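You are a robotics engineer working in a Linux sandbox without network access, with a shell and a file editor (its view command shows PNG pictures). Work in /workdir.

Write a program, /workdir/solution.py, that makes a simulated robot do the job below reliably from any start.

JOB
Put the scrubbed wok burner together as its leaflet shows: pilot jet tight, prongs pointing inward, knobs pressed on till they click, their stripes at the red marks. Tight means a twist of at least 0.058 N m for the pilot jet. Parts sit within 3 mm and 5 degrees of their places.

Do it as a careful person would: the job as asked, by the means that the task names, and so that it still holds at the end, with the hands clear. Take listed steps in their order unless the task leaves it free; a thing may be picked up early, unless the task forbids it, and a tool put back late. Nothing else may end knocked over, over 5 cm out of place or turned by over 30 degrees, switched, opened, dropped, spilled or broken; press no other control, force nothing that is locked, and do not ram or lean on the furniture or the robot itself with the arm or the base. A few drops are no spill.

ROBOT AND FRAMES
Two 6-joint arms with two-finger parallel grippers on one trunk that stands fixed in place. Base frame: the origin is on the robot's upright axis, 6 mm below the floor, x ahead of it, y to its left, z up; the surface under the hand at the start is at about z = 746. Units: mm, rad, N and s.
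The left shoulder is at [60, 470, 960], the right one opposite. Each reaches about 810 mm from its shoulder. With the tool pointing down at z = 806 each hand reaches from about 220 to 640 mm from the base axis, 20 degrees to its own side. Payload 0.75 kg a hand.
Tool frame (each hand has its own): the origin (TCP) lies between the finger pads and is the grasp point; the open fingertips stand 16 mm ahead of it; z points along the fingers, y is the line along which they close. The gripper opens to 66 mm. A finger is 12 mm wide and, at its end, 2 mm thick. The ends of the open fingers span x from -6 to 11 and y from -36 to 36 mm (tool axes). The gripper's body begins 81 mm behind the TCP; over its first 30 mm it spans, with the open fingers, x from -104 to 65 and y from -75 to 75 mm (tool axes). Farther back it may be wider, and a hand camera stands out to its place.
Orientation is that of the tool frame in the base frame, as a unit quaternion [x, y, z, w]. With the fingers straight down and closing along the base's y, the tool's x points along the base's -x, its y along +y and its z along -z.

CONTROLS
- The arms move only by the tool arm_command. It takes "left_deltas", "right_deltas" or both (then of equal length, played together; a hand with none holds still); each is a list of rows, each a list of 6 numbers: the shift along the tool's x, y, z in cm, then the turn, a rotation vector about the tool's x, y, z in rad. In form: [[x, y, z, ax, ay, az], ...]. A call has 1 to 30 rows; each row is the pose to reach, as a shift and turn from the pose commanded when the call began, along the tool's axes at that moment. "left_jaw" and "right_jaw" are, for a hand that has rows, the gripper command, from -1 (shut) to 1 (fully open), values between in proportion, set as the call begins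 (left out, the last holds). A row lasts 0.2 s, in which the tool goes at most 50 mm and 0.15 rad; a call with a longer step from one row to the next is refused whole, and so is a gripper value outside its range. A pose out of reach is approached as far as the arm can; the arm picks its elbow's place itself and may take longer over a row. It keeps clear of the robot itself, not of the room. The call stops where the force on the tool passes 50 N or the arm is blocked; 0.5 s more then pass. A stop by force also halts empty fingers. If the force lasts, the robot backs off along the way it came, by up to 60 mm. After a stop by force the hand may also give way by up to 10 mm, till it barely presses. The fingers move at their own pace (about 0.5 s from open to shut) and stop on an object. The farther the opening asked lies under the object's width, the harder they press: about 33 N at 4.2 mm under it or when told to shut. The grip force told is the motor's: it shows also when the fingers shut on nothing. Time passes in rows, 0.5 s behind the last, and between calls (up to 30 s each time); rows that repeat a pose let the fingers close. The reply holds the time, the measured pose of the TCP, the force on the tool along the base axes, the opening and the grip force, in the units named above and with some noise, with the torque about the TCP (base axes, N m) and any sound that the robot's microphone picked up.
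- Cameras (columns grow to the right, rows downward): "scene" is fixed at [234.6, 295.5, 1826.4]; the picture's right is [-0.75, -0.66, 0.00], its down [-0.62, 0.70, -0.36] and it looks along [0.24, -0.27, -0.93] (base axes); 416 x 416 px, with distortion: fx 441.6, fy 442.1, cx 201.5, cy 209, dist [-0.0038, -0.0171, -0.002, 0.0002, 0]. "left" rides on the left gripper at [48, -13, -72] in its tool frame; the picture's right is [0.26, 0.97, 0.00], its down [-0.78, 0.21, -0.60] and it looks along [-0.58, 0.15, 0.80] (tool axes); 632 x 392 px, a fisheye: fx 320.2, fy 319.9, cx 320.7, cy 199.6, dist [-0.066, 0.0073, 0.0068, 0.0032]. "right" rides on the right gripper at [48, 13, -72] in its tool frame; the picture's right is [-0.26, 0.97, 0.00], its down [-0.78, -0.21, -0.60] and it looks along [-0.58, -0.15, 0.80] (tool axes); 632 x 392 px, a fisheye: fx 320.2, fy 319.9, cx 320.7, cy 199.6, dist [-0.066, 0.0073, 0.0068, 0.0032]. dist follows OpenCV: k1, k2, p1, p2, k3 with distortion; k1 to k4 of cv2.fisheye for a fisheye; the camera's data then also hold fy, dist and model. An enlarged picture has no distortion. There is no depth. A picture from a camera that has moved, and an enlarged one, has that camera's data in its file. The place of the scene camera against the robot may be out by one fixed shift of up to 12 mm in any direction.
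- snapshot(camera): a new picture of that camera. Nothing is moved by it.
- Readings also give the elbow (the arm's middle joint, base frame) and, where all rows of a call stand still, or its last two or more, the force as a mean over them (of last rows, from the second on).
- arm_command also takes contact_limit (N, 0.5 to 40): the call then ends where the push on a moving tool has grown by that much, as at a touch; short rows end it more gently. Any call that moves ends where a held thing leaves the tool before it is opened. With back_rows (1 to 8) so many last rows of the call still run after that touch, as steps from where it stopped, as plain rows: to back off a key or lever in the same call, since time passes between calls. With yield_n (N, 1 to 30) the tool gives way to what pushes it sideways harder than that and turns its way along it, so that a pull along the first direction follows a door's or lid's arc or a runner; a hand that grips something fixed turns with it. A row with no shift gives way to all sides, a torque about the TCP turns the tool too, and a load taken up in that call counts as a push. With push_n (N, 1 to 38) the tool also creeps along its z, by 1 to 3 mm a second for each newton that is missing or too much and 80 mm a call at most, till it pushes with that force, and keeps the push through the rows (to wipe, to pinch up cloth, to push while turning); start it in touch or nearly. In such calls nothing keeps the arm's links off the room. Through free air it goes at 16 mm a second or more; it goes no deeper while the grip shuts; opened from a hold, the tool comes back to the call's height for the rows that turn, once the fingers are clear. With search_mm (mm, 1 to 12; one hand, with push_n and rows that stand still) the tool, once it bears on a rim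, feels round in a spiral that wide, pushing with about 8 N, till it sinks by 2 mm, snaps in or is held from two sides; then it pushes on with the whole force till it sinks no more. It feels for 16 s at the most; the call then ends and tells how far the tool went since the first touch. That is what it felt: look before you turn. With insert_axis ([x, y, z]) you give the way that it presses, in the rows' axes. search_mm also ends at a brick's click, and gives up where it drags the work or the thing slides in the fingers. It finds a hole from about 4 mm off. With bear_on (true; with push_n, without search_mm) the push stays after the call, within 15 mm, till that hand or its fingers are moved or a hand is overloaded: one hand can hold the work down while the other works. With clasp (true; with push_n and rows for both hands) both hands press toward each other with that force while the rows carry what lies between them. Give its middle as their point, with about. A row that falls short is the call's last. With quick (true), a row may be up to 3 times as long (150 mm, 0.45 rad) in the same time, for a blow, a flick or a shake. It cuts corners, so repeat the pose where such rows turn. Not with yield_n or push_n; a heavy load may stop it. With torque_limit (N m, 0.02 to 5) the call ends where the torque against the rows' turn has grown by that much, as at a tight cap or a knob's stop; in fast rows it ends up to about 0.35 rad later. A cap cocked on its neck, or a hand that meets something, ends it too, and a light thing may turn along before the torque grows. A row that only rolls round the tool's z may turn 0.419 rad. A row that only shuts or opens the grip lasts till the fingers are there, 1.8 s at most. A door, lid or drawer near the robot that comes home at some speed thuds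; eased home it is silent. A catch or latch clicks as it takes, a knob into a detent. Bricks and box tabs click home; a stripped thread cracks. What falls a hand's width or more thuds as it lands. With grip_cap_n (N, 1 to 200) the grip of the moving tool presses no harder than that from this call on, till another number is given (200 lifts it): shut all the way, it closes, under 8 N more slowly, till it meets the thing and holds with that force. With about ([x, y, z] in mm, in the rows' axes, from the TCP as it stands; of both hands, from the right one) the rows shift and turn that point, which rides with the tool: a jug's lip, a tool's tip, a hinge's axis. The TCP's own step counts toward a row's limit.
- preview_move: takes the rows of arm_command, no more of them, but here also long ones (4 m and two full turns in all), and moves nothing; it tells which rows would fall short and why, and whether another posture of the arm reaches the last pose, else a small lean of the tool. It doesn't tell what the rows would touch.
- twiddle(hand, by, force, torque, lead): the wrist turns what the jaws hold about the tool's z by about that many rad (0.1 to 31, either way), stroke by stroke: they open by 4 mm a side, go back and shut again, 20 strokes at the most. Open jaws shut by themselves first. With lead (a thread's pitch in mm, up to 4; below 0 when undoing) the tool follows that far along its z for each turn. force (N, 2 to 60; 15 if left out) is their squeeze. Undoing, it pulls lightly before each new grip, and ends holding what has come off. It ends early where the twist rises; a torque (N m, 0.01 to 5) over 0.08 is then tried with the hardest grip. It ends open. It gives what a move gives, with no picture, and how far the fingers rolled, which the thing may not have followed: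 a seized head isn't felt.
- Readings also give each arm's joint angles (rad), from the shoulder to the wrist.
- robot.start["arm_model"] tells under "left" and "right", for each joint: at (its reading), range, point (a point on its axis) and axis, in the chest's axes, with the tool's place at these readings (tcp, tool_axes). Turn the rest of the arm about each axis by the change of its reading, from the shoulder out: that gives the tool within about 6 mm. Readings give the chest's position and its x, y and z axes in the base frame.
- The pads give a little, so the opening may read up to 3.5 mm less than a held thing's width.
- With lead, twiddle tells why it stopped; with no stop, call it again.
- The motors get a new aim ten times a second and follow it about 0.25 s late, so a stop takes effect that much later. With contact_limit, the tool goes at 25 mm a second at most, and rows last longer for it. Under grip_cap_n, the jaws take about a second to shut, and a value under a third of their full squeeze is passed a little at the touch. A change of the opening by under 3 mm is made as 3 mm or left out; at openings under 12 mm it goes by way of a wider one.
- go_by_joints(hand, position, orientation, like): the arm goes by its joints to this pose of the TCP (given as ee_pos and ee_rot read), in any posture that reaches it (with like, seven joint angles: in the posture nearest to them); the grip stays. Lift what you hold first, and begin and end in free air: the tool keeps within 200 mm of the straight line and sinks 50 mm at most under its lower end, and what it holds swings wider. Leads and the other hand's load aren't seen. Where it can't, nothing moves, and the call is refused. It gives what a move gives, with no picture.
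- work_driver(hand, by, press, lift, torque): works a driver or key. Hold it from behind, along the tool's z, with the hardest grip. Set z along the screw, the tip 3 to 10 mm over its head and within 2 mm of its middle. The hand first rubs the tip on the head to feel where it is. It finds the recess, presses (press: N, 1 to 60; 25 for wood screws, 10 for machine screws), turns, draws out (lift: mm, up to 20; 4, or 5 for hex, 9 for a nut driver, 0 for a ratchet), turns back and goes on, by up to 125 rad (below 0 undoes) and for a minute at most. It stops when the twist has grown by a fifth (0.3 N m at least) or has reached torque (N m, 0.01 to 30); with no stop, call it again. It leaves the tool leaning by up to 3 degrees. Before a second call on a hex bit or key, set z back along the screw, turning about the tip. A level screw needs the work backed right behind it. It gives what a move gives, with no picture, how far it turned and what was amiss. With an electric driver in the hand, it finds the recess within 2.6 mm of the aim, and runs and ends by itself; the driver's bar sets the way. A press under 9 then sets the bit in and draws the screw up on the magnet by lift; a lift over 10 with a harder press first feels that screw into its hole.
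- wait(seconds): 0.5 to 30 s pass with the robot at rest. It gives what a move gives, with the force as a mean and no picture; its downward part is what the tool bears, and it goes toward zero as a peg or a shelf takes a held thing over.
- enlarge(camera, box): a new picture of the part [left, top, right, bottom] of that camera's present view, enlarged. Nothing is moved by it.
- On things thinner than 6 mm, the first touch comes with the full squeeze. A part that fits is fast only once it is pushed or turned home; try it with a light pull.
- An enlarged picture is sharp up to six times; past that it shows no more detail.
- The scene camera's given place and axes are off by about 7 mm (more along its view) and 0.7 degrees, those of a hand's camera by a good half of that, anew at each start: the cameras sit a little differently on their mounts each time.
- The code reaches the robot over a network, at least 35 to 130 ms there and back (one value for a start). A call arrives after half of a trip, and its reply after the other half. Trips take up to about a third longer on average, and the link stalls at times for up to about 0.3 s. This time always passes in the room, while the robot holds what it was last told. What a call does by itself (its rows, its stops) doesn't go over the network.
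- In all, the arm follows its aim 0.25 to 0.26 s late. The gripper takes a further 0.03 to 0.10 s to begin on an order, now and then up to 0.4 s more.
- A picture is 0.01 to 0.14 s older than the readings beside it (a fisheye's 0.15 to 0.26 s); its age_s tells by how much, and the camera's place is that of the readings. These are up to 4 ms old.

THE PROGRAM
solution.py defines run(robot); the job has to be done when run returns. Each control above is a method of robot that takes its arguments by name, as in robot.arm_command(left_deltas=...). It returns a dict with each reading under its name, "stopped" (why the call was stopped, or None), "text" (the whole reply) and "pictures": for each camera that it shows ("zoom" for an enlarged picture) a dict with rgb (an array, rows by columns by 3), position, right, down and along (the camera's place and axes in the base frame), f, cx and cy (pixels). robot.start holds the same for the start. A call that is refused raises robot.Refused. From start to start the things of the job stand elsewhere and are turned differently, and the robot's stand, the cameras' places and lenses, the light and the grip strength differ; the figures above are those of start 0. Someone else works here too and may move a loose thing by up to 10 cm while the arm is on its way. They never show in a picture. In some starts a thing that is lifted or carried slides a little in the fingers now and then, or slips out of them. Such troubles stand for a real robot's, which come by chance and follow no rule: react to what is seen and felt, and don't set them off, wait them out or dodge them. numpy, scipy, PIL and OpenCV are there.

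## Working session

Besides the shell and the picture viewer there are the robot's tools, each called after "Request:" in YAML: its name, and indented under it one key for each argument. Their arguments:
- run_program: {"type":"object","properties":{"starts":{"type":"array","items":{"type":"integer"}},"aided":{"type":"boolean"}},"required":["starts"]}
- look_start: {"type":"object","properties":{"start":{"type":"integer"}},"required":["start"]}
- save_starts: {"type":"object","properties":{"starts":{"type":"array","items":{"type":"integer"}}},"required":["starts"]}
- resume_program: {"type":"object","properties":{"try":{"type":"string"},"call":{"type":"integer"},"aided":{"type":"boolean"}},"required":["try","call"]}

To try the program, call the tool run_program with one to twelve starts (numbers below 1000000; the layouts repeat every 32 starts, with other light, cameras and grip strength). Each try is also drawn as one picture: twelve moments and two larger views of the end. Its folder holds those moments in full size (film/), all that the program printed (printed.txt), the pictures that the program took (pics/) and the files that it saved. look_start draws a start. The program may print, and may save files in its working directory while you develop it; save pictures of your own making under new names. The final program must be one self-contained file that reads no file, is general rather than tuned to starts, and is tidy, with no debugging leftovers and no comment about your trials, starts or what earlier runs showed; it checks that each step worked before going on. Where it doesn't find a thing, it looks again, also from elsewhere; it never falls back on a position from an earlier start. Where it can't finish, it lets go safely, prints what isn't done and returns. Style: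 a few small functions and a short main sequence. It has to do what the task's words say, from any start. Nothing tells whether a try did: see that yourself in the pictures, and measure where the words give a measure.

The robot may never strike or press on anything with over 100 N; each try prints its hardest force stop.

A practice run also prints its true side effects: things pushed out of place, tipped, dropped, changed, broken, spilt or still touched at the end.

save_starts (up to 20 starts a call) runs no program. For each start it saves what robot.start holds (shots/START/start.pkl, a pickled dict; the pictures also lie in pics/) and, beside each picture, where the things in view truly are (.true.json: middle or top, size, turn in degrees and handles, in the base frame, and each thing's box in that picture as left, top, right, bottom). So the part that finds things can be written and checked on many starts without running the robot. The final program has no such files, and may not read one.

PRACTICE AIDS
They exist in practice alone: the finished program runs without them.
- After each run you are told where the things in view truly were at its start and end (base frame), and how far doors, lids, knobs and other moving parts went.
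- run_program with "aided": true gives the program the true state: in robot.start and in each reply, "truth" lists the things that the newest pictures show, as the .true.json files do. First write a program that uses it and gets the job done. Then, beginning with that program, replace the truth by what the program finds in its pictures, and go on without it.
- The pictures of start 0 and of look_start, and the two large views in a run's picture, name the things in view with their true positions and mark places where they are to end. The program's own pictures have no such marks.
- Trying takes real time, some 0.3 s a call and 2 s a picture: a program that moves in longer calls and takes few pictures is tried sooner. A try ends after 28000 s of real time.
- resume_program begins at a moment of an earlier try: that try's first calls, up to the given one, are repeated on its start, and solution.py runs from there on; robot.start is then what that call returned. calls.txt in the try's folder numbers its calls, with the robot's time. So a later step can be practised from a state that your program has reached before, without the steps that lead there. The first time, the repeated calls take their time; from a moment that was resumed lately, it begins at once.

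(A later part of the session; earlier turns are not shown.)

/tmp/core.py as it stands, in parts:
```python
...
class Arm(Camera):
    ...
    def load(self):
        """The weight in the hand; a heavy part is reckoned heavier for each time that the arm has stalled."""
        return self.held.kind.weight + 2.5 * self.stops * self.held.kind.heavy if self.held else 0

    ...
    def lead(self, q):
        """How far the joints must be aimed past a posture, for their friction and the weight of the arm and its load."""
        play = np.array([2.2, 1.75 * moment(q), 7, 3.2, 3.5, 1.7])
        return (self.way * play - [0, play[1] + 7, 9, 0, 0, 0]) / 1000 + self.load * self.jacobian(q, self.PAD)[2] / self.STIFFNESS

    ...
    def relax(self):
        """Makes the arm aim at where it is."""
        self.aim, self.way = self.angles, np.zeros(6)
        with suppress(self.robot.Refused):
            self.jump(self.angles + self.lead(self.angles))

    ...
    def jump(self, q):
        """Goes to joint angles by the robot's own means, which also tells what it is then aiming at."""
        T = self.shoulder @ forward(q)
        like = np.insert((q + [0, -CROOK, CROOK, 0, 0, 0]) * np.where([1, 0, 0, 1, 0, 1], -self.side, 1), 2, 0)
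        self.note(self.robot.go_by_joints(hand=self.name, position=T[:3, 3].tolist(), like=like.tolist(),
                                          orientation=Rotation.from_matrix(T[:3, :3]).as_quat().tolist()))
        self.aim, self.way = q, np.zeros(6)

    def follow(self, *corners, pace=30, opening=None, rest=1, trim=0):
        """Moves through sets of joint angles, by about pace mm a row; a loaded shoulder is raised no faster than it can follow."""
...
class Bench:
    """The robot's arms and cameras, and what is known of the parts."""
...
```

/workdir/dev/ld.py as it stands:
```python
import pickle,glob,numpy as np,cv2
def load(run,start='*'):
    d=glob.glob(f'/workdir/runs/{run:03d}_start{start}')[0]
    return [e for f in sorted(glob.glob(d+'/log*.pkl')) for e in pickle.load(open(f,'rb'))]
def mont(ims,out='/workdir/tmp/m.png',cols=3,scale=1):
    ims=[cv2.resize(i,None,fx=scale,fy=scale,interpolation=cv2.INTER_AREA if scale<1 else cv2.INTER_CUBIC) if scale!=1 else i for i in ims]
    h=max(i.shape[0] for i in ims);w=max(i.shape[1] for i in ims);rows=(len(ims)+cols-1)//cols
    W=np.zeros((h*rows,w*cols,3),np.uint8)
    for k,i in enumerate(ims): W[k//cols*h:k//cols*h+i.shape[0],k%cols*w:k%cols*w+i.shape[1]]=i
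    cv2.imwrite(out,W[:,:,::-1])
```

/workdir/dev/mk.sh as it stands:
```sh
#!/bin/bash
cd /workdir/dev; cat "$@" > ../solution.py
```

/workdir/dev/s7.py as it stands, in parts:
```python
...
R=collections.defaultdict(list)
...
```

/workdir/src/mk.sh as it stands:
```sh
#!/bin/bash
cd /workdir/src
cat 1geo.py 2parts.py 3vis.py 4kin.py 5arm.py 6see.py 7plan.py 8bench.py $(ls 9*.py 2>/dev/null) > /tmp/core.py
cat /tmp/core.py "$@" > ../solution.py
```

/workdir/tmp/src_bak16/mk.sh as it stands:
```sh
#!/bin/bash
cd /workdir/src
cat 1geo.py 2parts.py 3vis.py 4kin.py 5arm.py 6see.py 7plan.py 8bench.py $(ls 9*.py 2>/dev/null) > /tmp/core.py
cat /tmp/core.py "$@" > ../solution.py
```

```bash
cd /workdir/dev; cat > g5.py <<'E'
from util import *
for run,arm,a,b in (('061_start348','left',440,572),('058_start61','left',330,456),('054_start202','left',338,444),('052_start27','right',457,530)):
    S=[s for s in pickle.load(open(f'/workdir/runs/{run}/sends.pkl','rb')) if a<=s['n']<=b]
    print(run);last=None;k=0
    L=[s for s in S if s['arm']==arm][-9:]
    for s in S:
        if s['arm']!=arm: last=s
        elif any(s is x for x in L):
            print(' ',s['n'],np.array2string(s['q'],precision=2),'res',((s['q']-s['aim']+s['lead'])*1000).round().astype(int),s['pose'][:3,3].round(),'oth',last and last['pose'][:3,3].round(),'t%.1f'%s['t'],'/'.join(x for x in s['by'] if x not in('g','main','run','install','follow')))
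E
python3 g5.py; grep -h '!!' ../runs/0[56]*/log.txt | sed -E 's/^\[[0-9]+\] //; s/[0-9.]+/N/g' | cut -c1-260 | sort | uniq -c | sort -rn | head -20
```

```text
061_start348
  456 [-0.7   1.12  0.68  0.18  0.95  2.79] res [-1  2 -2  3 -1 -6] [-8.  5. 56.] oth None t708.5 deliver/perform/let_go/jaws
  457 [-0.7   1.1   0.63  0.17  1.02  2.79] res [  0   9 -10  -1   4  -5] [-7.  5. 81.] oth None t709.9 deliver/perform/let_go/reach
  515 [-0.7   1.1   0.62  0.17  1.02  2.79] res [-1  0 -4  1  3  0] [-7.  4. 82.] oth [ -20. -493.    8.] t803.3 recover/let_go
  516 [-0.7   1.1   0.62  0.17  1.02  2.79] res [-1 -1 -5 -1  1 -4] [-7.  3. 84.] oth [ -20. -493.    8.] t804.8 recover/let_go/jaws
  517 [-0.7   1.1   0.61  0.17  1.03  2.79] res [  0   1 -11   1   8  -1] [-6.  3. 86.] oth [ -20. -493.    8.] t805.9 recover/let_go/reach
  568 [-1.12  0.98  0.88  0.22  0.78  2.67] res [ -3  36 -19  -6   9  -8] [-223. -147.   81.] oth [-363. -532.  217.] t887.7 perform/pick/travel
  569 [-1.11  1.12  0.9   0.21  0.77  2.69] res [  6  24  -4 -11  -3   9] [-227. -126.  -11.] oth [-363. -532.  217.] t889.8 perform/pick/travel
  571 [-1.11  1.12  0.9   0.21  0.76  2.67] res [ 4 28 -9 -8  3  0] [-228. -127.  -12.] oth [-363. -532.  217.] t891.5 pick/grasp/reach
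  572 [-1.11  1.13  0.9   0.21  0.75  2.68] res [  4  31  -7 -10  -1   4] [-229. -127.  -15.] oth [-363. -532.  217.] t892.6 grasp/alight/tare/nudge
058_start61
  348 [-0.65  1.03  0.73  0.18  1.13  2.65] res [-1  4 -8 -1  9 -5] [-7.  1. 83.] oth None t497.0 deliver/perform/let_go/reach
  406 [-0.65  1.02  0.74  0.18  1.12  2.65] res [ 0 -2  3  0 -4 -1] [-7.  1. 84.] oth [   4. -484.    2.] t580.0 recover/let_go
  407 [-0.65  1.03  0.73  0.18  1.13  2.64] res [-1 -1  0  1  2 -9] [-7.  1. 84.] oth [   4. -484.    2.] t581.4 recover/let_go/jaws
  408 [-0.65  1.03  0.73  0.18  1.13  2.64] res [0 0 0 0 0 0] [-7.  1. 84.] oth [   4. -484.    2.] t582.4 recover/let_go/reach
  432 [ 0.07 -0.34  2.05  0.02  1.45 -0.04] res [-30  10  -2  18  11 -38] [-280.  385.  218.] oth [ -79. -445.   -1.] t627.4 carry/travel/park/travel
  433 [ 0.07 -0.34  2.05  0.02  1.45 -0.04] res [-25   6   1  16  10 -36] [-281.  385.  218.] oth [ -79. -445.   -1.] t628.4 carry/travel/park/travel
  453 [-1.08  1.04  0.93  0.12  1.    2.6 ] res [-1 24 -4 -9  2 -6] [-234. -129.   14.] oth [-389. -584.  221.] t662.9 perform/pick/travel
  454 [-1.07  1.08  0.93  0.12  1.    2.61] res [  3  23  -3 -10  -1   2] [-235. -122.   -8.] oth [-389. -584.  221.] t664.1 perform/pick/travel
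  456 [-1.07  1.08  0.93  0.11  1.    2.62] res [ 4 23 -4 -9  2  2] [-233. -122.   -8.] oth [-389. -584.  221.] t665.6 pick/grasp/reach
054_start202
  354 [-0.73  1.14  0.63  0.22  1.04  2.38] res [-2 -3  8  6 -9 -7] [-5. -1. 54.] oth None t536.6 deliver/perform/let_go
  355 [-0.73  1.14  0.63  0.22  1.04  2.38] res [-2 -3 12  7 -9 -8] [-6. -0. 53.] oth None t538.0 deliver/perform/let_go/jaws
  356 [-0.73  1.11  0.58  0.21  1.12  2.4 ] res [-1  0  0  0  0 -4] [-6. -1. 83.] oth None t539.4 deliver/perform/let_go/reach
  379 [-0.73  1.11  0.58  0.21  1.12  2.39] res [-3  1 -3  0  2 -1] [-7. -2. 83.] oth [ 138. -331.  -10.] t570.6 recover/let_go
  380 [-0.73  1.11  0.58  0.21  1.12  2.39] res [-3  2 -4  0  2  0] [-6. -2. 83.] oth [ 138. -331.  -10.] t572.0 recover/let_go/jaws
  381 [-0.73  1.11  0.58  0.21  1.12  2.39] res [ 0 -3  2  0 -1  0] [-6. -2. 85.] oth [ 138. -331.  -10.] t573.0 recover/let_go/reach
  441 [-1.03  1.01  0.78 -0.26  1.03 -2.25] res [ 2 22  8 -4 -4  4] [-207. -177.   80.] oth [-267. -590.  217.] t672.9 perform/pick/travel
  442 [-1.03  1.17  0.76 -0.25  1.04 -2.26] res [  0  27 -11   3   6  -8] [-218. -162.   -9.] oth [-267. -590.  217.] t674.7 perform/pick/travel
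  444 [-1.03  1.16  0.73 -0.28  1.04 -2.26] res [ -1  15 -12  -3   1  -5] [-215. -170.    0.] oth [-267. -590.  217.] t676.4 pick/grasp/reach
052_start27
  470 [0.55 1.09 0.78 0.35 0.91 2.32] res [ 1 10  2 -3  1  8] [-46.   4.  54.] oth None t696.7 deliver/perform/let_go/jaws
  471 [0.55 1.07 0.75 0.33 0.95 2.35] res [ 0  5 -6 -8  4  8] [-46.   3.  71.] oth None t697.9 deliver/perform/let_go/reach
  521 [0.55 1.07 0.75 0.33 0.95 2.35] res [ 0 -2 -2  0  1  1] [-45.   3.  72.] oth [-285.   74.   15.] t771.8 recover/let_go
  522 [0.55 1.07 0.75 0.32 0.96 2.36] res [ 0 -1 -4 -6  7 12] [-46.   3.  72.] oth [-285.   74.   15.] t773.2 recover/let_go/jaws
  523 [0.55 1.07 0.74 0.31 0.98 2.38] res [  0   9  -1 -11   1   9] [-45.   1.  74.] oth [-285.   74.   15.] t774.2 recover/let_go/reach
  526 [ 1.06  0.65  1.32 -0.05  1.21  1.06] res [  2  29 -14  14   9   5] [-338.    6.   98.] oth [-411.  573.  219.] t783.9 locate/inspect/watch/travel
  527 [ 1.06  0.65  1.33 -0.06  1.2   1.06] res [ 1 27 -9 10  4  0] [-337.    5.   97.] oth [-411.  573.  219.] t784.9 locate/inspect/watch/travel
  529 [0.67 0.85 1.35 0.27 1.29 0.73] res [-1 20  0  0  3  8] [-268.  -84.   17.] oth [-411.  573.  219.] t787.5 perform/pick/travel
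  530 [0.67 0.87 1.35 0.28 1.28 0.72] res [ 1 22  1  6  1  2] [-272.  -85.    8.] oth [-411.  573.  219.] t788.5 perform/pick/travel
    112 !! None ['heard: snap']
     23 !! stopped in row N (left hand): the held thing left the tool; the commanded pose is now the measured one ['stopped in row N (left hand): the held thing left the tool; the commanded pose is now the measured one']
     17 !! None ['heard: thud']
     14 !! stopped in row N (right hand): the held thing left the tool; the commanded pose is now the measured one ['stopped in row N (right hand): the held thing left the tool; the commanded pose is now the measured one']
      6 !! stopped in row N (left hand): the arm was blocked; the commanded pose is now the measured one ['stopped in row N (left hand): the arm was blocked; the commanded pose is now the measured one']
      4 !! stopped in row N (right hand): the arm was blocked; the commanded pose is now the measured one ['stopped in row N (right hand): the arm was blocked; the commanded pose is now the measured one']
      2 !! None ['right hand out of reach, approached as far as the arm can: row N (row N: the arm would meet the other arm; short by N mm and N rad)']
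      1 !! stopped in row N (right hand): the held thing left the tool; the commanded pose is now the measured one ['heard: thud', 'stopped in row N (right hand): the held thing left the tool; the commanded pose is now the measured one']
      1 !! stopped in row N (right hand): the force on the tool passed its limit at N N (the readings are from after the stop); the commanded pose is now the measured one ['stopped in row N (right hand): the force on the tool passed its limit at N N (the readings are 
```

```bash
cd /workdir && cat > src/x17.py <<'E'
def main(robot):
    b=Bench(robot);L,R=b.arms
    for a in b.arms:
        a.jump(np.array([-.6*a.side,0,1.75,0,1.39,0]))
    def res(tag,a):
        out=[]
        for q in ([0,.75,.8,0,1.3,0],[-.15*a.side,.6,.7,0,1.4,0]):
            a.follow(np.array(q),rest=2);out.append(((a.angles-a.aim+a.lead(a.angles))*1000).round())
        print(tag,a.name,*out)
    for a in b.arms: res('start',a)
    for a in b.arms: a.relax();res('own relax',a)
    res('after R relax',L)
    L.relax();res('own relax',L)
    res('after L relax',R)
    R.relax();res('own',R);L.relax();res('own',L)
    r=robot.arm_command(right_deltas=[[0,k,0,0,0,0] for k in (1,2,3,0,-3)],contact_limit=.5);print(r['stopped'],[k for k in r if k.startswith('left')])
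    res('after R stop',L)
E
src/mk.sh dbg.py x17.py
```

```text
(no output)
```

Request:
run_program:
  starts: [1]
  aided: true

```text
start 1: the program ran to its end; ended at 55 s after 28 calls; force stops 0; side effects: none; picture: runs/062_start1/film.png
truly, at the start (base frame, mm): inner burner middle [506.0, -155.0, 777.0], turned -92.0 degrees; flame crown middle [651.0, -164.0, 769.0], turned 26.0 degrees; burner ring middle [656.0, -299.0, 774.0], turned 84.0 degrees; flame ring middle [512.0, -280.0, 765.0], turned -92.0 degrees; wind guard middle [586.0, 264.0, 780.0], turned 170.0 degrees; wok prong middle [448.0, 347.0, 798.0], turned -92.0 degrees; wok prong middle [446.0, 295.0, 798.0], turned -92.0 degrees; wok prong middle [445.0, 243.0, 798.0], turned -92.0 degrees; wok prong middle [443.0, 191.0, 798.0], turned -92.0 degrees; pilot jet middle [396.0, -173.0, 765.0], turned 48.0 degrees; gas knob middle [405.0, -238.0, 772.0], turned -106.0 degrees; gas knob middle [342.0, -279.0, 760.0], turned 120.0 degrees; wok burner body middle [548.0, 9.0, 789.0], turned -92.0 degrees; burner board middle [555.0, 9.0, 758.0], turned -92.0 degrees
truly, at the end (base frame, mm): inner burner middle [506.0, -155.0, 777.0], turned -92.0 degrees; flame crown middle [651.0, -164.0, 769.0], turned 26.0 degrees; burner ring middle [656.0, -299.0, 774.0], turned 84.0 degrees; flame ring middle [512.0, -280.0, 765.0], turned -92.0 degrees; wind guard middle [586.0, 264.0, 780.0], turned 170.0 degrees; wok prong middle [448.0, 347.0, 798.0], turned -92.0 degrees; wok prong middle [446.0, 295.0, 798.0], turned -92.0 degrees; wok prong middle [445.0, 243.0, 798.0], turned -92.0 degrees; wok prong middle [443.0, 191.0, 798.0], turned -92.0 degrees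; pilot jet middle [396.0, -173.0, 765.0], turned 48.0 degrees; gas knob middle [405.0, -238.0, 772.0], turned -106.0 degrees; gas knob middle [342.0, -279.0, 760.0], turned 120.0 degrees; staff t-shirt middle [520.0, 542.0, 789.0], its own corners (two of the hem, then the upper outer ends) [[425.0, 536.0, 750.0], [531.0, 561.0, 747.0], [436.0, 416.0, 757.0], [452.0, 604.0, 746.0]], the middle of its top edge [630.0, 507.0, 750.0], 12% lying open
start left [ 2. -3.  4. -3. -0.  5.] [-3.  1. -8.  6.  9. -1.]
start right [-4.  3. -6.  3.  5. -3.] [ 4. -2.  3. -5. -2.  4.]
own relax left [ 2. -4.  6. -2. -7.  0.] [-5.  3. -7.  6.  9. -1.]
own relax right [-3. -1. -3.  3.  4. -3.] [ 2.  1. -3. -2.  3.  2.]
after R relax left [ 1.  3. -2. -1.  2.  3.] [ -5.   7. -13.   6.  13.  -3.]
own relax left [ 3.  1. -5. -5.  5.  2.] [-1.  0.  4. -1.  1. -3.]
after L relax right [-3. -7. 13.  5. -7. -2.] [ 3.  5. -9. -4.  8.  3.]
own right [-3. -0.  0.  5.  0. -2.] [ 1. -1.  4. -1.  0.  3.]
own left [ 2. -7.  7. -2. -5.  1.] [-0.  3. -5.  0.  5.  1.]
stopped in row 2 (right hand): the force on the tool changed by as much as was asked; the commanded pose now lies on the row's line, as far along as the tool got ['left_ee_pos', 'left_ee_rot', 'left_wrist_force', 'left_ft_torque', 'left_opening', 'left_grasp_force', 'left_joint angles', 'left_elbow']
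after R stop left [ 3. 22. -3.  5.  2.  2.] [ 2. 25. -7. -8. 12.  1.]
real 34 s
```

```bash
cd /workdir && cat src/mk.sh && wc -l src/*.py && cat src/5arm.py
```

```text
#!/bin/bash
cd /workdir/src
cat 1geo.py 2parts.py 3vis.py 4kin.py 5arm.py 6see.py 7plan.py 8bench.py $(ls 9*.py 2>/dev/null) > /tmp/core.py
cat /tmp/core.py "$@" > ../solution.py
   161 src/1geo.py
   107 src/2parts.py
   153 src/3vis.py
    50 src/4kin.py
   240 src/5arm.py
   140 src/6see.py
   196 src/7plan.py
   252 src/8bench.py
   371 src/9act.py
    41 src/chaos.py
   111 src/dbg.py
     6 src/full.py
     5 src/heavy.py
    23 src/x1.py
    11 src/x10.py
     4 src/x11.py
    27 src/x12.py
     2 src/x13.py
     8 src/x14.py
    13 src/x15.py
     3 src/x16.py
    17 src/x17.py
     4 src/x2.py
    32 src/x3.py
    11 src/x4.py
     9 src/x5.py
    22 src/x6.py
    10 src/x7.py
    26 src/x8.py
     6 src/x9.py
  2061 total
# ---------------------------------------------------------------- cameras and arms

class Mishap(Exception):
    """A step did not go as planned."""


class Camera:
    def __init__(self, robot, name, hands):
        self.robot, self.name, self.hands = robot, name, hands
        self.lens = Picture(robot.start["pictures"][name])
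        self.mount = self.lens.given

    def pose(self):
        return ORIGIN

    def eye(self):
        return self.pose() @ self.mount

    def picture(self, reply):
        return Picture(next(iter(reply["pictures"].values())), self.eye(), [m for hand in self.hands for m in hand.shapes()])

    def snapshot(self):
        return self.picture(self.robot.snapshot(camera=self.name))

    def zoom(self, point, radius):
        """An enlarged picture of a ball about a point."""
        self.lens.pose, size = self.eye(), self.lens.size
        half = np.clip(self.lens.focus[0] * radius / norm(point - self.eye()[:3, 3]), size[0] / 12, size[1] / 2 - 1)
        centre = np.clip(self.lens.project(point), half, size - half)
        return self.picture(self.robot.enlarge(camera=self.name, box=[int(v) for v in (*(centre - half), *(centre + half))]))

    def look(self, point):
        return self.zoom(point, 105) if norm(point - self.eye()[:3, 3]) > 165 else self.snapshot()


class Arm(Camera):
    """An arm with its camera. Its joints stick, so each is aimed past its goal by the play that friction leaves it."""
    STIFFNESS = np.array([240, 240, 270, 60, 115, 40]) * 1000
    ERRORS = np.array([.03, .015, .015, .04, .03, .05, 25, 25, 15, .6, .6, 1, .007, .007, .005])
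    PAD = np.array([3.6, 0, 12])

    def __init__(self, robot, name, hands):
        super().__init__(robot, name, hands)
        self.side = 1 if name == "left" else -1
        self.shoulder = self.base = shift(60, 470 * self.side, 960)
        self.errors, self.sightings, self.held, self.latest, self.clicks, self.stops = np.zeros(15), [], None, None, 0, 0
        self.note(robot.start)
        self.mount = self.bracket = inv(self.pose()) @ self.lens.given
        self.aim, self.way = self.angles, np.zeros(6)

    def note(self, reply):
        self.reply, self.opening = reply, reply[self.name + "_opening"]
        reading = shift(*reply[self.name + "_ee_pos"])
        reading[:3, :3] = Rotation.from_quat(reply[self.name + "_ee_rot"]).as_matrix()
        angles = backward(inv(self.shoulder) @ reading, 0)
        if self.held:
            self.held.pose = self.pose(angles) @ inv(self.pose()) @ self.held.pose
        self.angles = angles
        self.support = reply.get(self.name + "_mean force", reply[self.name + "_wrist_force"])[2]
        self.clicks += any(sound in str(reply.get("heard")) for sound in ("snap", "click"))

    @property
    def load(self):
        """The weight in the hand; a heavy part is reckoned heavier for each time that the arm has stalled."""
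        return self.held.kind.weight + 2.5 * self.stops * self.held.kind.heavy if self.held else 0

    def pose(self, q=None, errors=None):
        errors = self.errors if errors is None else errors
        return shift(*errors[6:9]) @ self.base @ forward((self.angles if q is None else q) + errors[:6])

    def solve(self, T):
        return backward(inv(shift(*self.errors[6:9]) @ self.base) @ T) - self.errors[:6]

    def inward(self, T):
        """The level way from a pose to the shoulder."""
        return (self.base - T)[:2, 3] + self.errors[6:8]

    def raised(self, q, height, needed=0):
        """A posture with the tool higher. The elbow spares an overloaded shoulder all of the rise, and a strained one what lies past the needed angle."""
        before, radius, slope = forward(q)[2, 3], norm(forward(q)[:2, 3]), q[1] + q[2]
        strained = self.load >= HEAVY and overloaded(q, self.load, EASE)
        share = height if overloaded(q, self.load) else (height - (q[1] - needed) * radius) * strained
        stretch = np.clip(slope - np.arccos(np.clip(np.cos(slope) + share / FOREARM, -1, 1)), 0, max(q[2] - .2, 0))
        q = q + stretch * (share > 0) * np.array([0, 0, -1, 0, np.cos(q[3]), 0])
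        return q - max(before + height - forward(q)[2, 3], 0) / norm(forward(q)[:2, 3]) * np.eye(6)[1]

    def shapes(self):
        return [(shape, self.pose()) for shape in (fingertips(round(self.opening)), knuckles(round(self.opening)), PALM)]

    def bulk(self, q):
        """Points on the hand and around the forearm."""
        forearm = self.base @ turn("z", q[0]) @ turn("y", q[1]) @ shift(z=UPPER_ARM) @ turn("y", q[2])
        return np.r_[apply(self.pose(q), hand_cloud(40)[::7]), apply(forearm, lathe([(45, z) for z in range(0, 331, 55)], 6)).reshape(-1, 3)]

    def calibrate(self, angles, eye, pivot, spread):
        """Refits the errors of the joints' zeros, the shoulder's place and the camera's mount, given where the camera was seen."""
        self.sightings.append((angles, shift(*-pivot), inv(eye) @ shift(*pivot), inv(np.linalg.cholesky(spread + blur(.4, .002)))))
        q, before, after, weights = map(np.array, zip(*self.sightings))

        def mount(errors):
            return about(self.PAD, motion(errors[9:])) @ self.bracket

        def misfit(errors):
            off = weights @ twist_of(before @ self.pose(q, errors) @ mount(errors) @ after)[..., None]
            return np.r_[off.ravel(), errors / self.ERRORS]
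        self.errors = least_squares(misfit, self.errors, loss="soft_l1", x_scale=self.ERRORS).x
        self.mount = mount(self.errors)

    def jacobian(self, q, point):
        """How a point of the tool shifts, and the tool turns, with each joint."""
        now, moved = self.pose(q) @ shift(*point), self.pose(q + 1e-5 * np.eye(6)) @ shift(*point)
        return np.c_[moved[:, :3, 3] - now[:3, 3], twist_of(moved @ inv(now))[:, 3:]].T / 1e-5

    def lead(self, q):
        """How far the joints must be aimed past a posture, for their friction and the weight of the arm and its load."""
        play = np.array([2.2, 1.75 * moment(q), 7, 3.2, 3.5, 1.7])
        return (self.way * play - [0, play[1] + 7, 9, 0, 0, 0]) / 1000 + self.load * self.jacobian(q, self.PAD)[2] / self.STIFFNESS

    def send(self, aims, opening=None, **options):
        """Plays one row for each set of joint aims."""
        if opening is not None:
            options[self.name + "_jaw"] = float(np.clip(opening / 33 - 1, -1, 1))
        for first in range(0, len(aims), 30):
            chunk = np.array(aims[first:first + 30])
            rows = twist_of(inv(forward(self.aim)) @ forward(chunk)) * np.repeat([.1, 1], 3)
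            try:
                self.note(self.robot.arm_command(**{self.name + "_deltas": rows.tolist()}, **options))
            except self.robot.Refused as refusal:
                raise Mishap(f"the {self.name} arm refuses to move") from refusal
            self.aim = chunk[-1]
            if self.reply["stopped"] or "out of reach" in self.reply["text"]:
                self.stops += bool(self.reply["stopped"]) and "left the tool" not in self.reply["stopped"]
                self.relax()
                raise Mishap(f"the {self.name} arm was stopped")

    def relax(self):
        """Makes the arm aim at where it is."""
        self.aim, self.way = self.angles, np.zeros(6)
        with suppress(self.robot.Refused):
            self.jump(self.angles + self.lead(self.angles))

    def jaws(self, opening, force=200):
        self.send([self.aim] * 3, opening, grip_cap_n=force)

    def jump(self, q):
        """Goes to joint angles by the robot's own means, which also tells what it is then aiming at."""
        T = self.shoulder @ forward(q)
        like = np.insert((q + [0, -CROOK, CROOK, 0, 0, 0]) * np.where([1, 0, 0, 1, 0, 1], -self.side, 1), 2, 0)
        self.note(self.robot.go_by_joints(hand=self.name, position=T[:3, 3].tolist(), like=like.tolist(),
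                                          orientation=Rotation.from_matrix(T[:3, :3]).as_quat().tolist()))
        self.aim, self.way = q, np.zeros(6)

    def follow(self, *corners, pace=30, opening=None, rest=1, trim=0):
        """Moves through sets of joint angles, by about pace mm a row; a loaded shoulder is raised no faster than it can follow."""
        last, aims = self.angles, [self.aim]
        for q in corners:
            self.way = np.where(abs(q - last) > 4e-4, np.sign(q - last), self.way)
            last, aim, rows = q, q + trim + self.lead(q), 2
            while rows > 1:
                climb = (aims[-1] - aim)[1] / max(.012 * (11 - moment(aims[-1], self.load)), .008) * (self.load > 1)
                rows = int(max(sweep(aims[-1], aim) / pace, climb)) + 1
                aims.append(aims[-1] + (aim - aims[-1]) / rows)
        self.send(aims[1:] + aims[-1:] * rest, opening)

    def nudge(self, *corners, rest=0):
        """Moves on by a little, keeping whatever lies between the joints and their aims."""
        self.follow(*corners, rest=rest, trim=self.aim - self.angles - self.lead(self.angles))

    def reach(self, T, opening=None):
        """Moves to a pose nearby, or as close as the length of the arm and the strength of its shoulder allow."""
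        q = self.solve(T)
        stretch = max(self.angles[1] - q[1], 0) if overloaded(self.angles, self.load) else 0
        q += min(stretch, (q[2] - .2) / 2) * np.array([0, 1, -2, 0, 1, 0])
        if abs(q - self.angles).max() > 1.5 or (q < LOWEST - .08).any() or (q > HIGHEST + [0, .02, 0, .08, .06, .08]).any():
            raise Mishap("out of reach")
        self.follow(q, pace=20, opening=opening)

    def heave(self, T):
        """Moves to a pose and pulls upward a little with the shoulder; aimed much higher than it can follow, it would only jam."""
        self.follow(q := self.solve(T), q - .04 * np.eye(6)[1], pace=18)

    def lower(self, goal, point=PAD, within=1.2, push=3.5):
        """Lowers a point of the tool onto its goal; tells whether it met something on the way.

        The waist and the wrist, which stick least, keep it within so many mm of the plumb line; with None it gives way sideways."""
        weights, reluctance = np.array([1, 1, 0, 25, 25, 25]), np.diag([150, 1e5, 1e5, 15, 15, 8])
        for _ in range(50):
            off = np.r_[apply(goal, point) - apply(self.pose(), point), twist_of(goal @ inv(self.pose()))[3:]]
            height, astray = -off[2], max(norm(off[:2]) - within, 0) if within else 0
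            if height < .8 and not astray:
                break
            J = self.jacobian(self.angles, point)
            A = J * weights[:, None] * bool(within)
            steer = np.linalg.solve(A.T @ A + reluctance ** 2, A.T @ (off * weights))
            step = min(height - 4 * astray, height / 3 + 1.5, 10 if within or height > 40 else 3) + J[2] @ steer
            self.nudge(self.solve(shift(z=-max(step, 0)) @ self.pose()) + steer)
            if self.support > self.idle + push:
                return True
        return False

    def feel(self, floor, point, push):
        """Lowers a point of the tool to a height while rocking at the waist; tells whether it got there.

        Where it lands on a rim the yielding arm rubs it outward, so that it scans a patch of some mm for the hole."""
        for _ in range(10):
            self.nudge(*[self.solve(shift(z=-.7 * k) @ self.pose()) + [swing * .002, 0, 0, 0, 0, 0] for k, swing in enumerate((1, -1, 1, -1, 0), 1)])
            if apply(self.pose(), point)[2] < floor or self.support > self.idle + push:
                break
        return apply(self.pose(), point)[2] < floor

    def press(self, point, force):
        """Presses a point of the tool straight down with so many newtons."""
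        self.send([self.angles + self.trail - force * self.jacobian(self.angles, point)[2] / self.STIFFNESS] * 2)

    def tare(self):
        """Sets shoulder and elbow going downward and notes the force that the free hand then feels, and how it trails its aim."""
        q = self.solve(shift(z=-1) @ self.pose())
        q[1:3] = np.maximum(q, self.angles + .0005)[1:3]
        self.nudge(q, rest=1)
        self.idle, self.trail, self.trend = self.support, self.aim - self.angles, self.way

    def alight(self, goal, **options):
        """Lowers the hand to a pose, or onto what it meets before."""
        self.tare()
        self.lower(goal, **options)
        self.ease()

    def drag(self, way):
        """Slides what the fingers grip sideways; returns how far they went."""
        before = self.pose()
        self.follow(self.solve(shift(*way) @ before), pace=6)
        self.nudge(self.solve(shift(*way) @ before))
        return (self.pose() - before)[:2, 3]

    def ease(self):
        """Stops pressing."""
        self.send([self.angles + self.trail + (self.aim - self.angles - self.trail) * k for k in (.66, .33, 0)])
        self.way = self.trend
```

```bash
cd /workdir && cat src/9act.py
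```

```text
# ---------------------------------------------------------------- handling a part

def hover(bench, tool, opening, move=None):
    """The pose over a tool pose at which the hand, and what it carries in a move, is above the things around."""
    points = hand_cloud(opening)
    if move:
        points = np.r_[points, apply(inv(move.hold), move.part.kind.shape.cloud(5))]
    return shift(z=bench.terrain(move and move.part).headroom(tool, points, 12)) @ tool


def misfit(part, seat):
    """How far a part is beside and above a seat (mm), and how much it is tilted and turned (degrees)."""
    T, off = inv(seat) @ part.pose, (part.pose - seat)[:3, 3]
    return np.array([norm(off[:2]), off[2], np.arccos(min(T[2, 2], 1)) / DEG, 0 if part.kind.round else abs(np.arctan2(T[1, 0], T[0, 0])) / DEG])


def sight(bench, move, slide, helped, seat):
    """The score and pose of a held part that may have slid by so many mm; the other hand's camera helps if need be."""
    arm, part = move.arm, move.part
    part.pose, lever = arm.pose() @ inv(move.hold), np.kron(np.eye(2), arm.pose()[:3, :3])
    lever[:3, 3:] = np.cross(lever[3:, 3:], part.middle() - apply(arm.pose(), arm.PAD), axis=0)
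    part.spread = lever @ blur(slide, slide / 25) @ lever.T
    score = bench.observe(arm, part, seat)
    if helped or not score > .5:
        part.spread = part.spread + lever @ blur((slide, 0, slide), (0, slide / 25, 0)) @ lever.T
        if bench.watch(move.other, part):
            score = np.fmax(score, bench.observe(move.other, part, seat))
            if seat is None:
                bench.triangulate(part, arm.pose() @ inv(move.hold))
    return np.nan_to_num(score), part.pose


def gauge(bench, move, slide, helped=False, seat=None):
    """Measures how a part sits in the hand; where it does not show as expected, it may have slid much farther."""
    arm, part = move.arm, move.part
    if arm.opening < .5:
        raise Mishap(f"the {part.kind.name} has slipped out")
    score, pose = sight(bench, move, slide, helped, seat)
    if score < .5 and (again := sight(bench, move, 6, helped, seat))[0] > score + .1:
        score, pose = again
    if score < .35:
        raise Mishap(f"the {part.kind.name} has slipped")
    part.pose, move.hold = pose, inv(pose) @ arm.pose()
    if not part.kind.round and norm(twist_of(inv(move.hold) @ move.grip["pose"])[3:]) > (20 if part.kind is PRONG else 45) * DEG:
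        raise Mishap(f"the {part.kind.name} sits askew in the hand")


def runway(bench, move):
    """A step of 20 mm along the freest way by which a gripped part can be drawn inward until the shoulder can lift it."""
    arm, part, terrain = move.arm, move.part, bench.terrain(move.part)

    def bumps(step):
        way = np.array([shift(*k * step) for k in range(15)])
        way = way[:1 + overloaded(arm.solve(way @ arm.pose()), part.kind.weight, 10.3).sum()]
        return (terrain.gap(way @ part.pose, part.kind.shape.cloud(8), terrain.near) < -6).sum()
    return min((apply(turn("z", a * DEG), [*20 * unit(arm.inward(arm.pose())), 0]) for a in (0, 12, -12, 24, -24, 36, -36, 48, -48)), key=bumps)


def lift(bench, move):
    """Raises a part over its neighbours; as long as the shoulder is too weak for that and nothing tall is in the way, the part is drawn inward."""
    arm, part, start, height = move.arm, move.part, move.arm.pose(), 0
    arm.held = part
    if part.kind.heavy and part.middle()[2] < 0:
        step, terrain = shift(*runway(bench, move)), bench.terrain(part)
        for _ in range(16):
            if not overloaded(arm.angles, arm.load, np.interp(height, (0, 22), (EASE, STRENGTH))):
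                break
            arm.heave(shift(z=min(height, 15)) @ start)
            before, height = height, (arm.pose() - start)[2, 3]
            if height < before + 4 or height > 22:
                if terrain.gap(step @ start @ inv(move.hold), part.kind.shape.cloud(5), terrain.near) < -50:
                    break
                start = step @ start
    if height < 22:
        arm.reach(hover(bench, shift(z=15) @ arm.pose(), arm.opening, move))


def grasp(bench, arm, tool, grip, setback=0):
    """Lowers the open hand to a pose, or behind it and then on along the fingers, and shuts it."""
    start = tool @ shift(z=-setback)
    arm.reach(hover(bench, start, grip["opening"]), grip["opening"])
    arm.alight(start)
    for allowance in (1, 2):
        if (arm.pose() - start)[2, 3] < -2.2:
            arm.reach(shift(z=10) @ start)
            arm.alight(shift(z=allowance) @ start)
    if (arm.pose() - start)[2, 3] > 6:
        raise Mishap("the fingers met something")
    if setback:
        arm.reach(tool)
    arm.jaws(0)
    if abs(arm.opening - grip["width"]) > 8 or arm.opening < .5:
        raise Mishap("the grip missed")


def pick(bench, move):
    """Grips a part, after a last look from close by, and from elsewhere if that shows it poorly."""
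    arm, part = move.arm, move.part
    bench.travel(arm, hover(bench, part.pose @ move.hold, 66), opening=66)
    part.spread = part.spread + blur(1, .02)
    if bench.observe(arm, part) < .4:
        if not (bench.watch(arm, part, staying=False) and bench.observe(arm, part) > .45):
            bench.find(part, arm, [arm.snapshot()], .58)
            raise Mishap(f"the {part.kind.name} is no longer there")
        bench.travel(arm, hover(bench, part.pose @ move.hold, 66))
    grasp(bench, arm, part.pose @ move.hold, move.grip, part.setback())
    move.hold = inv(part.pose) @ arm.pose()


def entered(part, seat):
    return (misfit(part, seat) < [4 + part.kind.drop / 2, part.kind.drop + part.kind.depth / 2, 20, 20]).all()


def insert(bench, move, offset, helped):
    """Lines a held part up over its goal and lowers it; tells whether it went in."""
    arm, part, kind = move.arm, move.part, move.part.kind
    if misfit(part, move.goal)[1] < kind.depth + 6 + kind.drop:
        arm.reach(move.over(kind.depth + 18 + kind.drop))
    gauge(bench, move, 1.2, helped)
    if misfit(part, move.goal)[2:].max() > 1.5:
        arm.reach(move.over(misfit(part, move.goal)[1]))
    arm.tare()
    arm.lower(move.over(kind.drop or kind.depth + 2.5, *offset), move.foot())
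    if not kind.drop and arm.feel(move.goal[2, 3] + kind.depth - 5, move.foot(), 4):
        arm.lower(move.over(-3), move.foot(), within=None, push=2.5)
    arm.ease()
    gauge(bench, move, 1.2, helped, move.goal if kind.round and not kind.drop and entered(part, move.goal) else None)
    return entered(part, shift(z=2.5 * (kind is CROWN)) @ move.goal)


def carry(bench, move):
    """Takes a gripped part to its goal."""
    arm, part, kind = move.arm, move.part, move.part.kind
    lift(bench, move)
    gauge(bench, move, 2)
    if move.last and kind.round:
        move.adapt(bench)
    for _ in range(3):
        bench.travel(arm, shift(z=20) @ hover(bench, move.over(0), arm.opening, move))
        gauge(bench, move, 1.5)
        if misfit(part, move.goal)[0] < 25:
            break
    arm.reach(hover(bench, move.over(0), arm.opening, move))
    arm.clicks = 0
    if move.fitted():
        inward = {PRONG: 1.6, RING: .4, FLAME: 0}.get(kind, .8)
        offsets = np.array([(0, 0), (0, 0), (-.6, 0), (1.2, 0), (0, 1.5), (0, -1.5), (-1.8, 0)]) + [inward, 0]
        if not any(insert(bench, move, offset, k > 1 or kind is PRONG) for k, offset in enumerate(offsets)):
            raise Mishap(f"the {kind.name} does not go in")
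    else:
        arm.alight(move.over(-10), within=None, push=2.5)


def settle(move):
    """Sets a gripped part straight in its seat; a knob is then pressed, harder and harder, until it clicks."""
    arm, part = move.arm, move.part
    _, above, *skew = misfit(part, move.goal)
    if max(skew) > 1.7 and not (part.kind.round and arm.held):
        arm.nudge(arm.solve(move.over(above)), rest=1)
        arm.alight(move.over(part.kind.drop - 2), point=move.foot(), within=None, push=2.5)
    if part.kind is KNOB and not part.fast:
        for force in range(6, 39, 4):
            if not arm.clicks and arm.support - arm.idle < 37:
                arm.press(move.foot(), force)
        part.fast = arm.clicks > 0
        arm.ease()


def let_go(bench, arm):
    """Opens the fingers a little and raises them clear; the arm slackens first, unless a ring is to drop over its collar."""
    part, arm.held = arm.held, None
    dropping = part and part.kind.drop
    if not dropping:
        arm.follow(arm.angles, rest=0)
    arm.jaws(arm.opening + (6 if dropping else 10))
    if part and part.setback():
        arm.reach(arm.pose() @ shift(z=-part.setback()), arm.opening + 8)
    arm.reach(hover(bench, arm.pose(), arm.opening))


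def perform(bench, move):
    """Makes a move. A part that is nearly there is only set straight, and one that can hardly be held is only drawn nearer."""
    arm, part = move.arm, move.part
    pick(bench, move)
    if entered(part, move.goal):
        arm.tare()
    elif move.grip["penalty"] > 10 and part.middle()[2] < 0:
        move.rest, move.last = shift(*arm.drag(3 * runway(bench, move))) @ part.pose, False
    else:
        carry(bench, move)
    if move.fitted():
        settle(move)
    part.pose, part.spread = move.rest, blur(1.5, .04)
    let_go(bench, arm)


def tighten(bench, part, seat):
    """Screws the pilot jet down with a light grip until it stops, and then with the hardest until that has twice slipped on it."""
    arm, tools = strokes(bench, part, seat)
    bench.travel(arm, hover(bench, tools[0], 30), opening=30)
    arm.alight(tools[0])
    part.pose, stalls = seat, 0
    before = bench.facets(arm, part)
    for _ in range(45):
        path = arm.solve(tools)
        arm.follow(path[0], rest=0)
        arm.jaws(0, 200 if stalls else 10)
        if abs(arm.opening - 13) > 5:
            break
        arm.follow(*path[1:], pace=45)
        arm.jaws(30)
        arm.follow(*path[-2::-1], pace=45)
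        now = bench.facets(arm, part)
        before, stalls = now, stalls + 1 if abs(np.angle(now / before)) < .5 else 0
        if stalls == 3:
            break
    part.fast = stalls == 3
    arm.jaws(30)
    arm.reach(hover(bench, arm.pose(), 30))


def draw_near(bench):
    """Slides the burner a little on its board, by a near socket, where a far socket is at the very end of the arms' reach."""
    for arm, socket, pull in zip(bench.arms, SOCKETS[:1:-1], pulls(bench)):
        if pull.any() and np.isfinite(costs := options([arm], SOCKET, socket, bench.terrain())[0]).any():
            grip = SOCKET.grips[costs.argmin()]
            bench.travel(arm, hover(bench, socket @ grip["pose"], 66), opening=66)
            grasp(bench, arm, socket @ grip["pose"], grip)
            bench.restand(shift(*-arm.drag(pull)))
            let_go(bench, arm)
            bench.travel(arm, viewpoint(arm, DECK, 0, 15, 0, 270), opening=66)
            bench.keep_up(arm.snapshot(), bench.backdrop(), 0)


# ---------------------------------------------------------------- the job

STEPS = [(JET, STUD @ shift(z=4.5)), (INNER, ORIGIN), (CROWN, shift(z=32.8)), (RING, ORIGIN), (FLAME, shift(z=26)), (GUARD, ORIGIN),
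         *[(PRONG, T) for T in SOCKETS], *[(KNOB, T @ shift(z=3.8)) for T in SHAFTS]]


def seated(part, seat):
    return (abs(misfit(part, seat)) < ([2.8, 3, 2.2, 4] if part.kind is PRONG else [3.2, 3, 3.2, 6])).all()


def inspect(bench, part, seat, choose=min):
    """Takes a close look, by choice with the nearer hand, at where a part is thought to be, and around there; tells whether it is found."""
    arm = choose(bench.arms, key=lambda arm: norm(arm.inward(part.pose)))
    for _ in range(2):
        rocking = np.r_[3 * part.pose[:3, 0], .06 * part.pose[:3, 1]] * (part.kind is PRONG)
        part.spread = part.spread + blur((2, 2, .5), .01) + np.outer(rocking, rocking)
        score = bench.observe(arm, part, seat) if bench.watch(arm, part) else np.nan
        if (score < (.8 if part.fallen else .65) and not entered(part, seat) and bench.rethink(arm, part)) or score > .45:
            return True
        if not bench.find(part, arm, [arm.snapshot()], .58):
            break
    part.pose = None
    return False


def locate(bench, part, seat):
    """Makes sure where a part is: where it was last seen, else anywhere on the table, else about its seat."""
    for stage in range(5):
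        if stage == 1:
            bench.survey()
        elif stage == 3:
            bench.scout()
        elif stage:
            part.pose, part.spread = seat, blur(5, .12)
        if part.pose is not None and inspect(bench, part, seat):
            return
    raise Mishap(f"the {part.kind.name} is not to be found")


def deliver(bench, part, seat):
    """Moves a part one stage toward its seat; tells whether it is then seen to be in it."""
    locate(bench, part, seat)
    if norm(misfit(part, seat)[:2]) < 15 and not seated(part, seat) and not inspect(bench, part, seat, max):
        locate(bench, part, seat)
    if seated(part, seat) and (part.fast or part.kind is JET):
        return True
    move = plan(bench, part, seat) or make_way(bench, part)
    if not move:
        raise Mishap(f"the {part.kind.name} is out of reach")
    perform(bench, move)
    return bench.observe(move.arm, move.part, move.rest) > .45 and seated(part, seat) and part.kind is not PRONG


def set_aside(bench, arm):
    """Sets down what a hand holds: where it is, or from over the burner on a free patch of the table."""
    part, shape, terrain = arm.held, arm.held.kind.shape, bench.terrain(arm.held)
    if norm(part.middle()[:2]) < 150 + shape.radius and part.middle()[2] > 0:
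        hanging = shift(*-part.middle()[:2], 10 - apply(part.pose, shape.cloud(5))[:, 2].min()) @ arm.pose()
        tools = np.concatenate([T @ spins(12) @ hanging for T in free_places(shape.radius, terrain) or [shift(-260)]])
        arm.follow(arm.raised(arm.angles, 50), pace=10)
        cost = strain(arm.solve(tools)) + np.minimum(terrain.crowding(tools, 66), 50) + norm(tools[:, :3, 3] - part.middle(), axis=1) / 200
        bench.travel(arm, shift(z=40) @ tools[cost.argmin()])
    part.spread = blur(4, .15)
    arm.alight(shift(z=TABLE_TOP - part.middle()[2]) @ arm.pose(), within=10, push=2.5)


def recover(bench):
    """Empties both hands and raises them clear; what has slipped out is first looked for below."""
    for arm in bench.arms:
        with suppress(Mishap):
            if part := arm.held:
                part.fallen = True
                if arm.opening > 1.5:
                    set_aside(bench, arm)
                part.pose = bench.terrain(part).sunk(part.kind.shape, part.pose)
        with suppress(Mishap):
            let_go(bench, arm)


def install(bench, kind, seat):
    """Puts a part in its seat, starting over after a mishap."""
    loose = [part for part in bench.parts if part.kind is kind and part.seat is None]
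    easiest = cheapest(plan(bench, part, seat) for part in loose if part.pose is not None and len(loose) > 1)
    part = easiest.part if easiest else loose[0]
    for _ in range(14):
        try:
            draw_near(bench)
            if deliver(bench, part, seat):
                if kind is JET:
                    tighten(bench, part, seat)
                if part.fast:
                    part.seat = seat
                    return
        except Mishap:
            if sum(arm.stops for arm in bench.arms) > 3:
                raise
            recover(bench)
    raise Mishap(f"the {kind.name} cannot be put in")


def prepare(bench):
    for arm in bench.arms:
        arm.jump(np.array([-.6 * arm.side, 0, 1.75, 0, 1.39, 0]))
        arm.follow(np.array([1.2 * arm.side, -.35, 2.05, 0, 1.44, 0]), pace=45, opening=66)
    bench.find_burner()
    bench.survey()
    for arm in bench.arms:
        bench.calibrate(arm)
        bench.park(arm)
    bench.scout()


def review(bench):
    """Looks once more at the loose parts on top, which a knock may have shifted, and sets them right."""
    for part in bench.parts[::-1]:
        if part.kind in (CROWN, FLAME, PRONG):
            seat, part.seat, part.fallen = part.seat, None, True
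            install(bench, part.kind, seat)


def assemble(bench):
    prepare(bench)
    for kind, seat in STEPS:
        install(bench, kind, seat)
    review(bench)


def run(robot):
    bench = Bench(robot)
    try:
        assemble(bench)
    except (Mishap, robot.Refused) as trouble:
        recover(bench)
        print(f"Stopped because {trouble}. Not in place:", ", ".join(part.kind.name for part in bench.parts if part.seat is None))
    for arm in bench.arms:
        with suppress(Mishap):
            bench.park(arm, .6)
```

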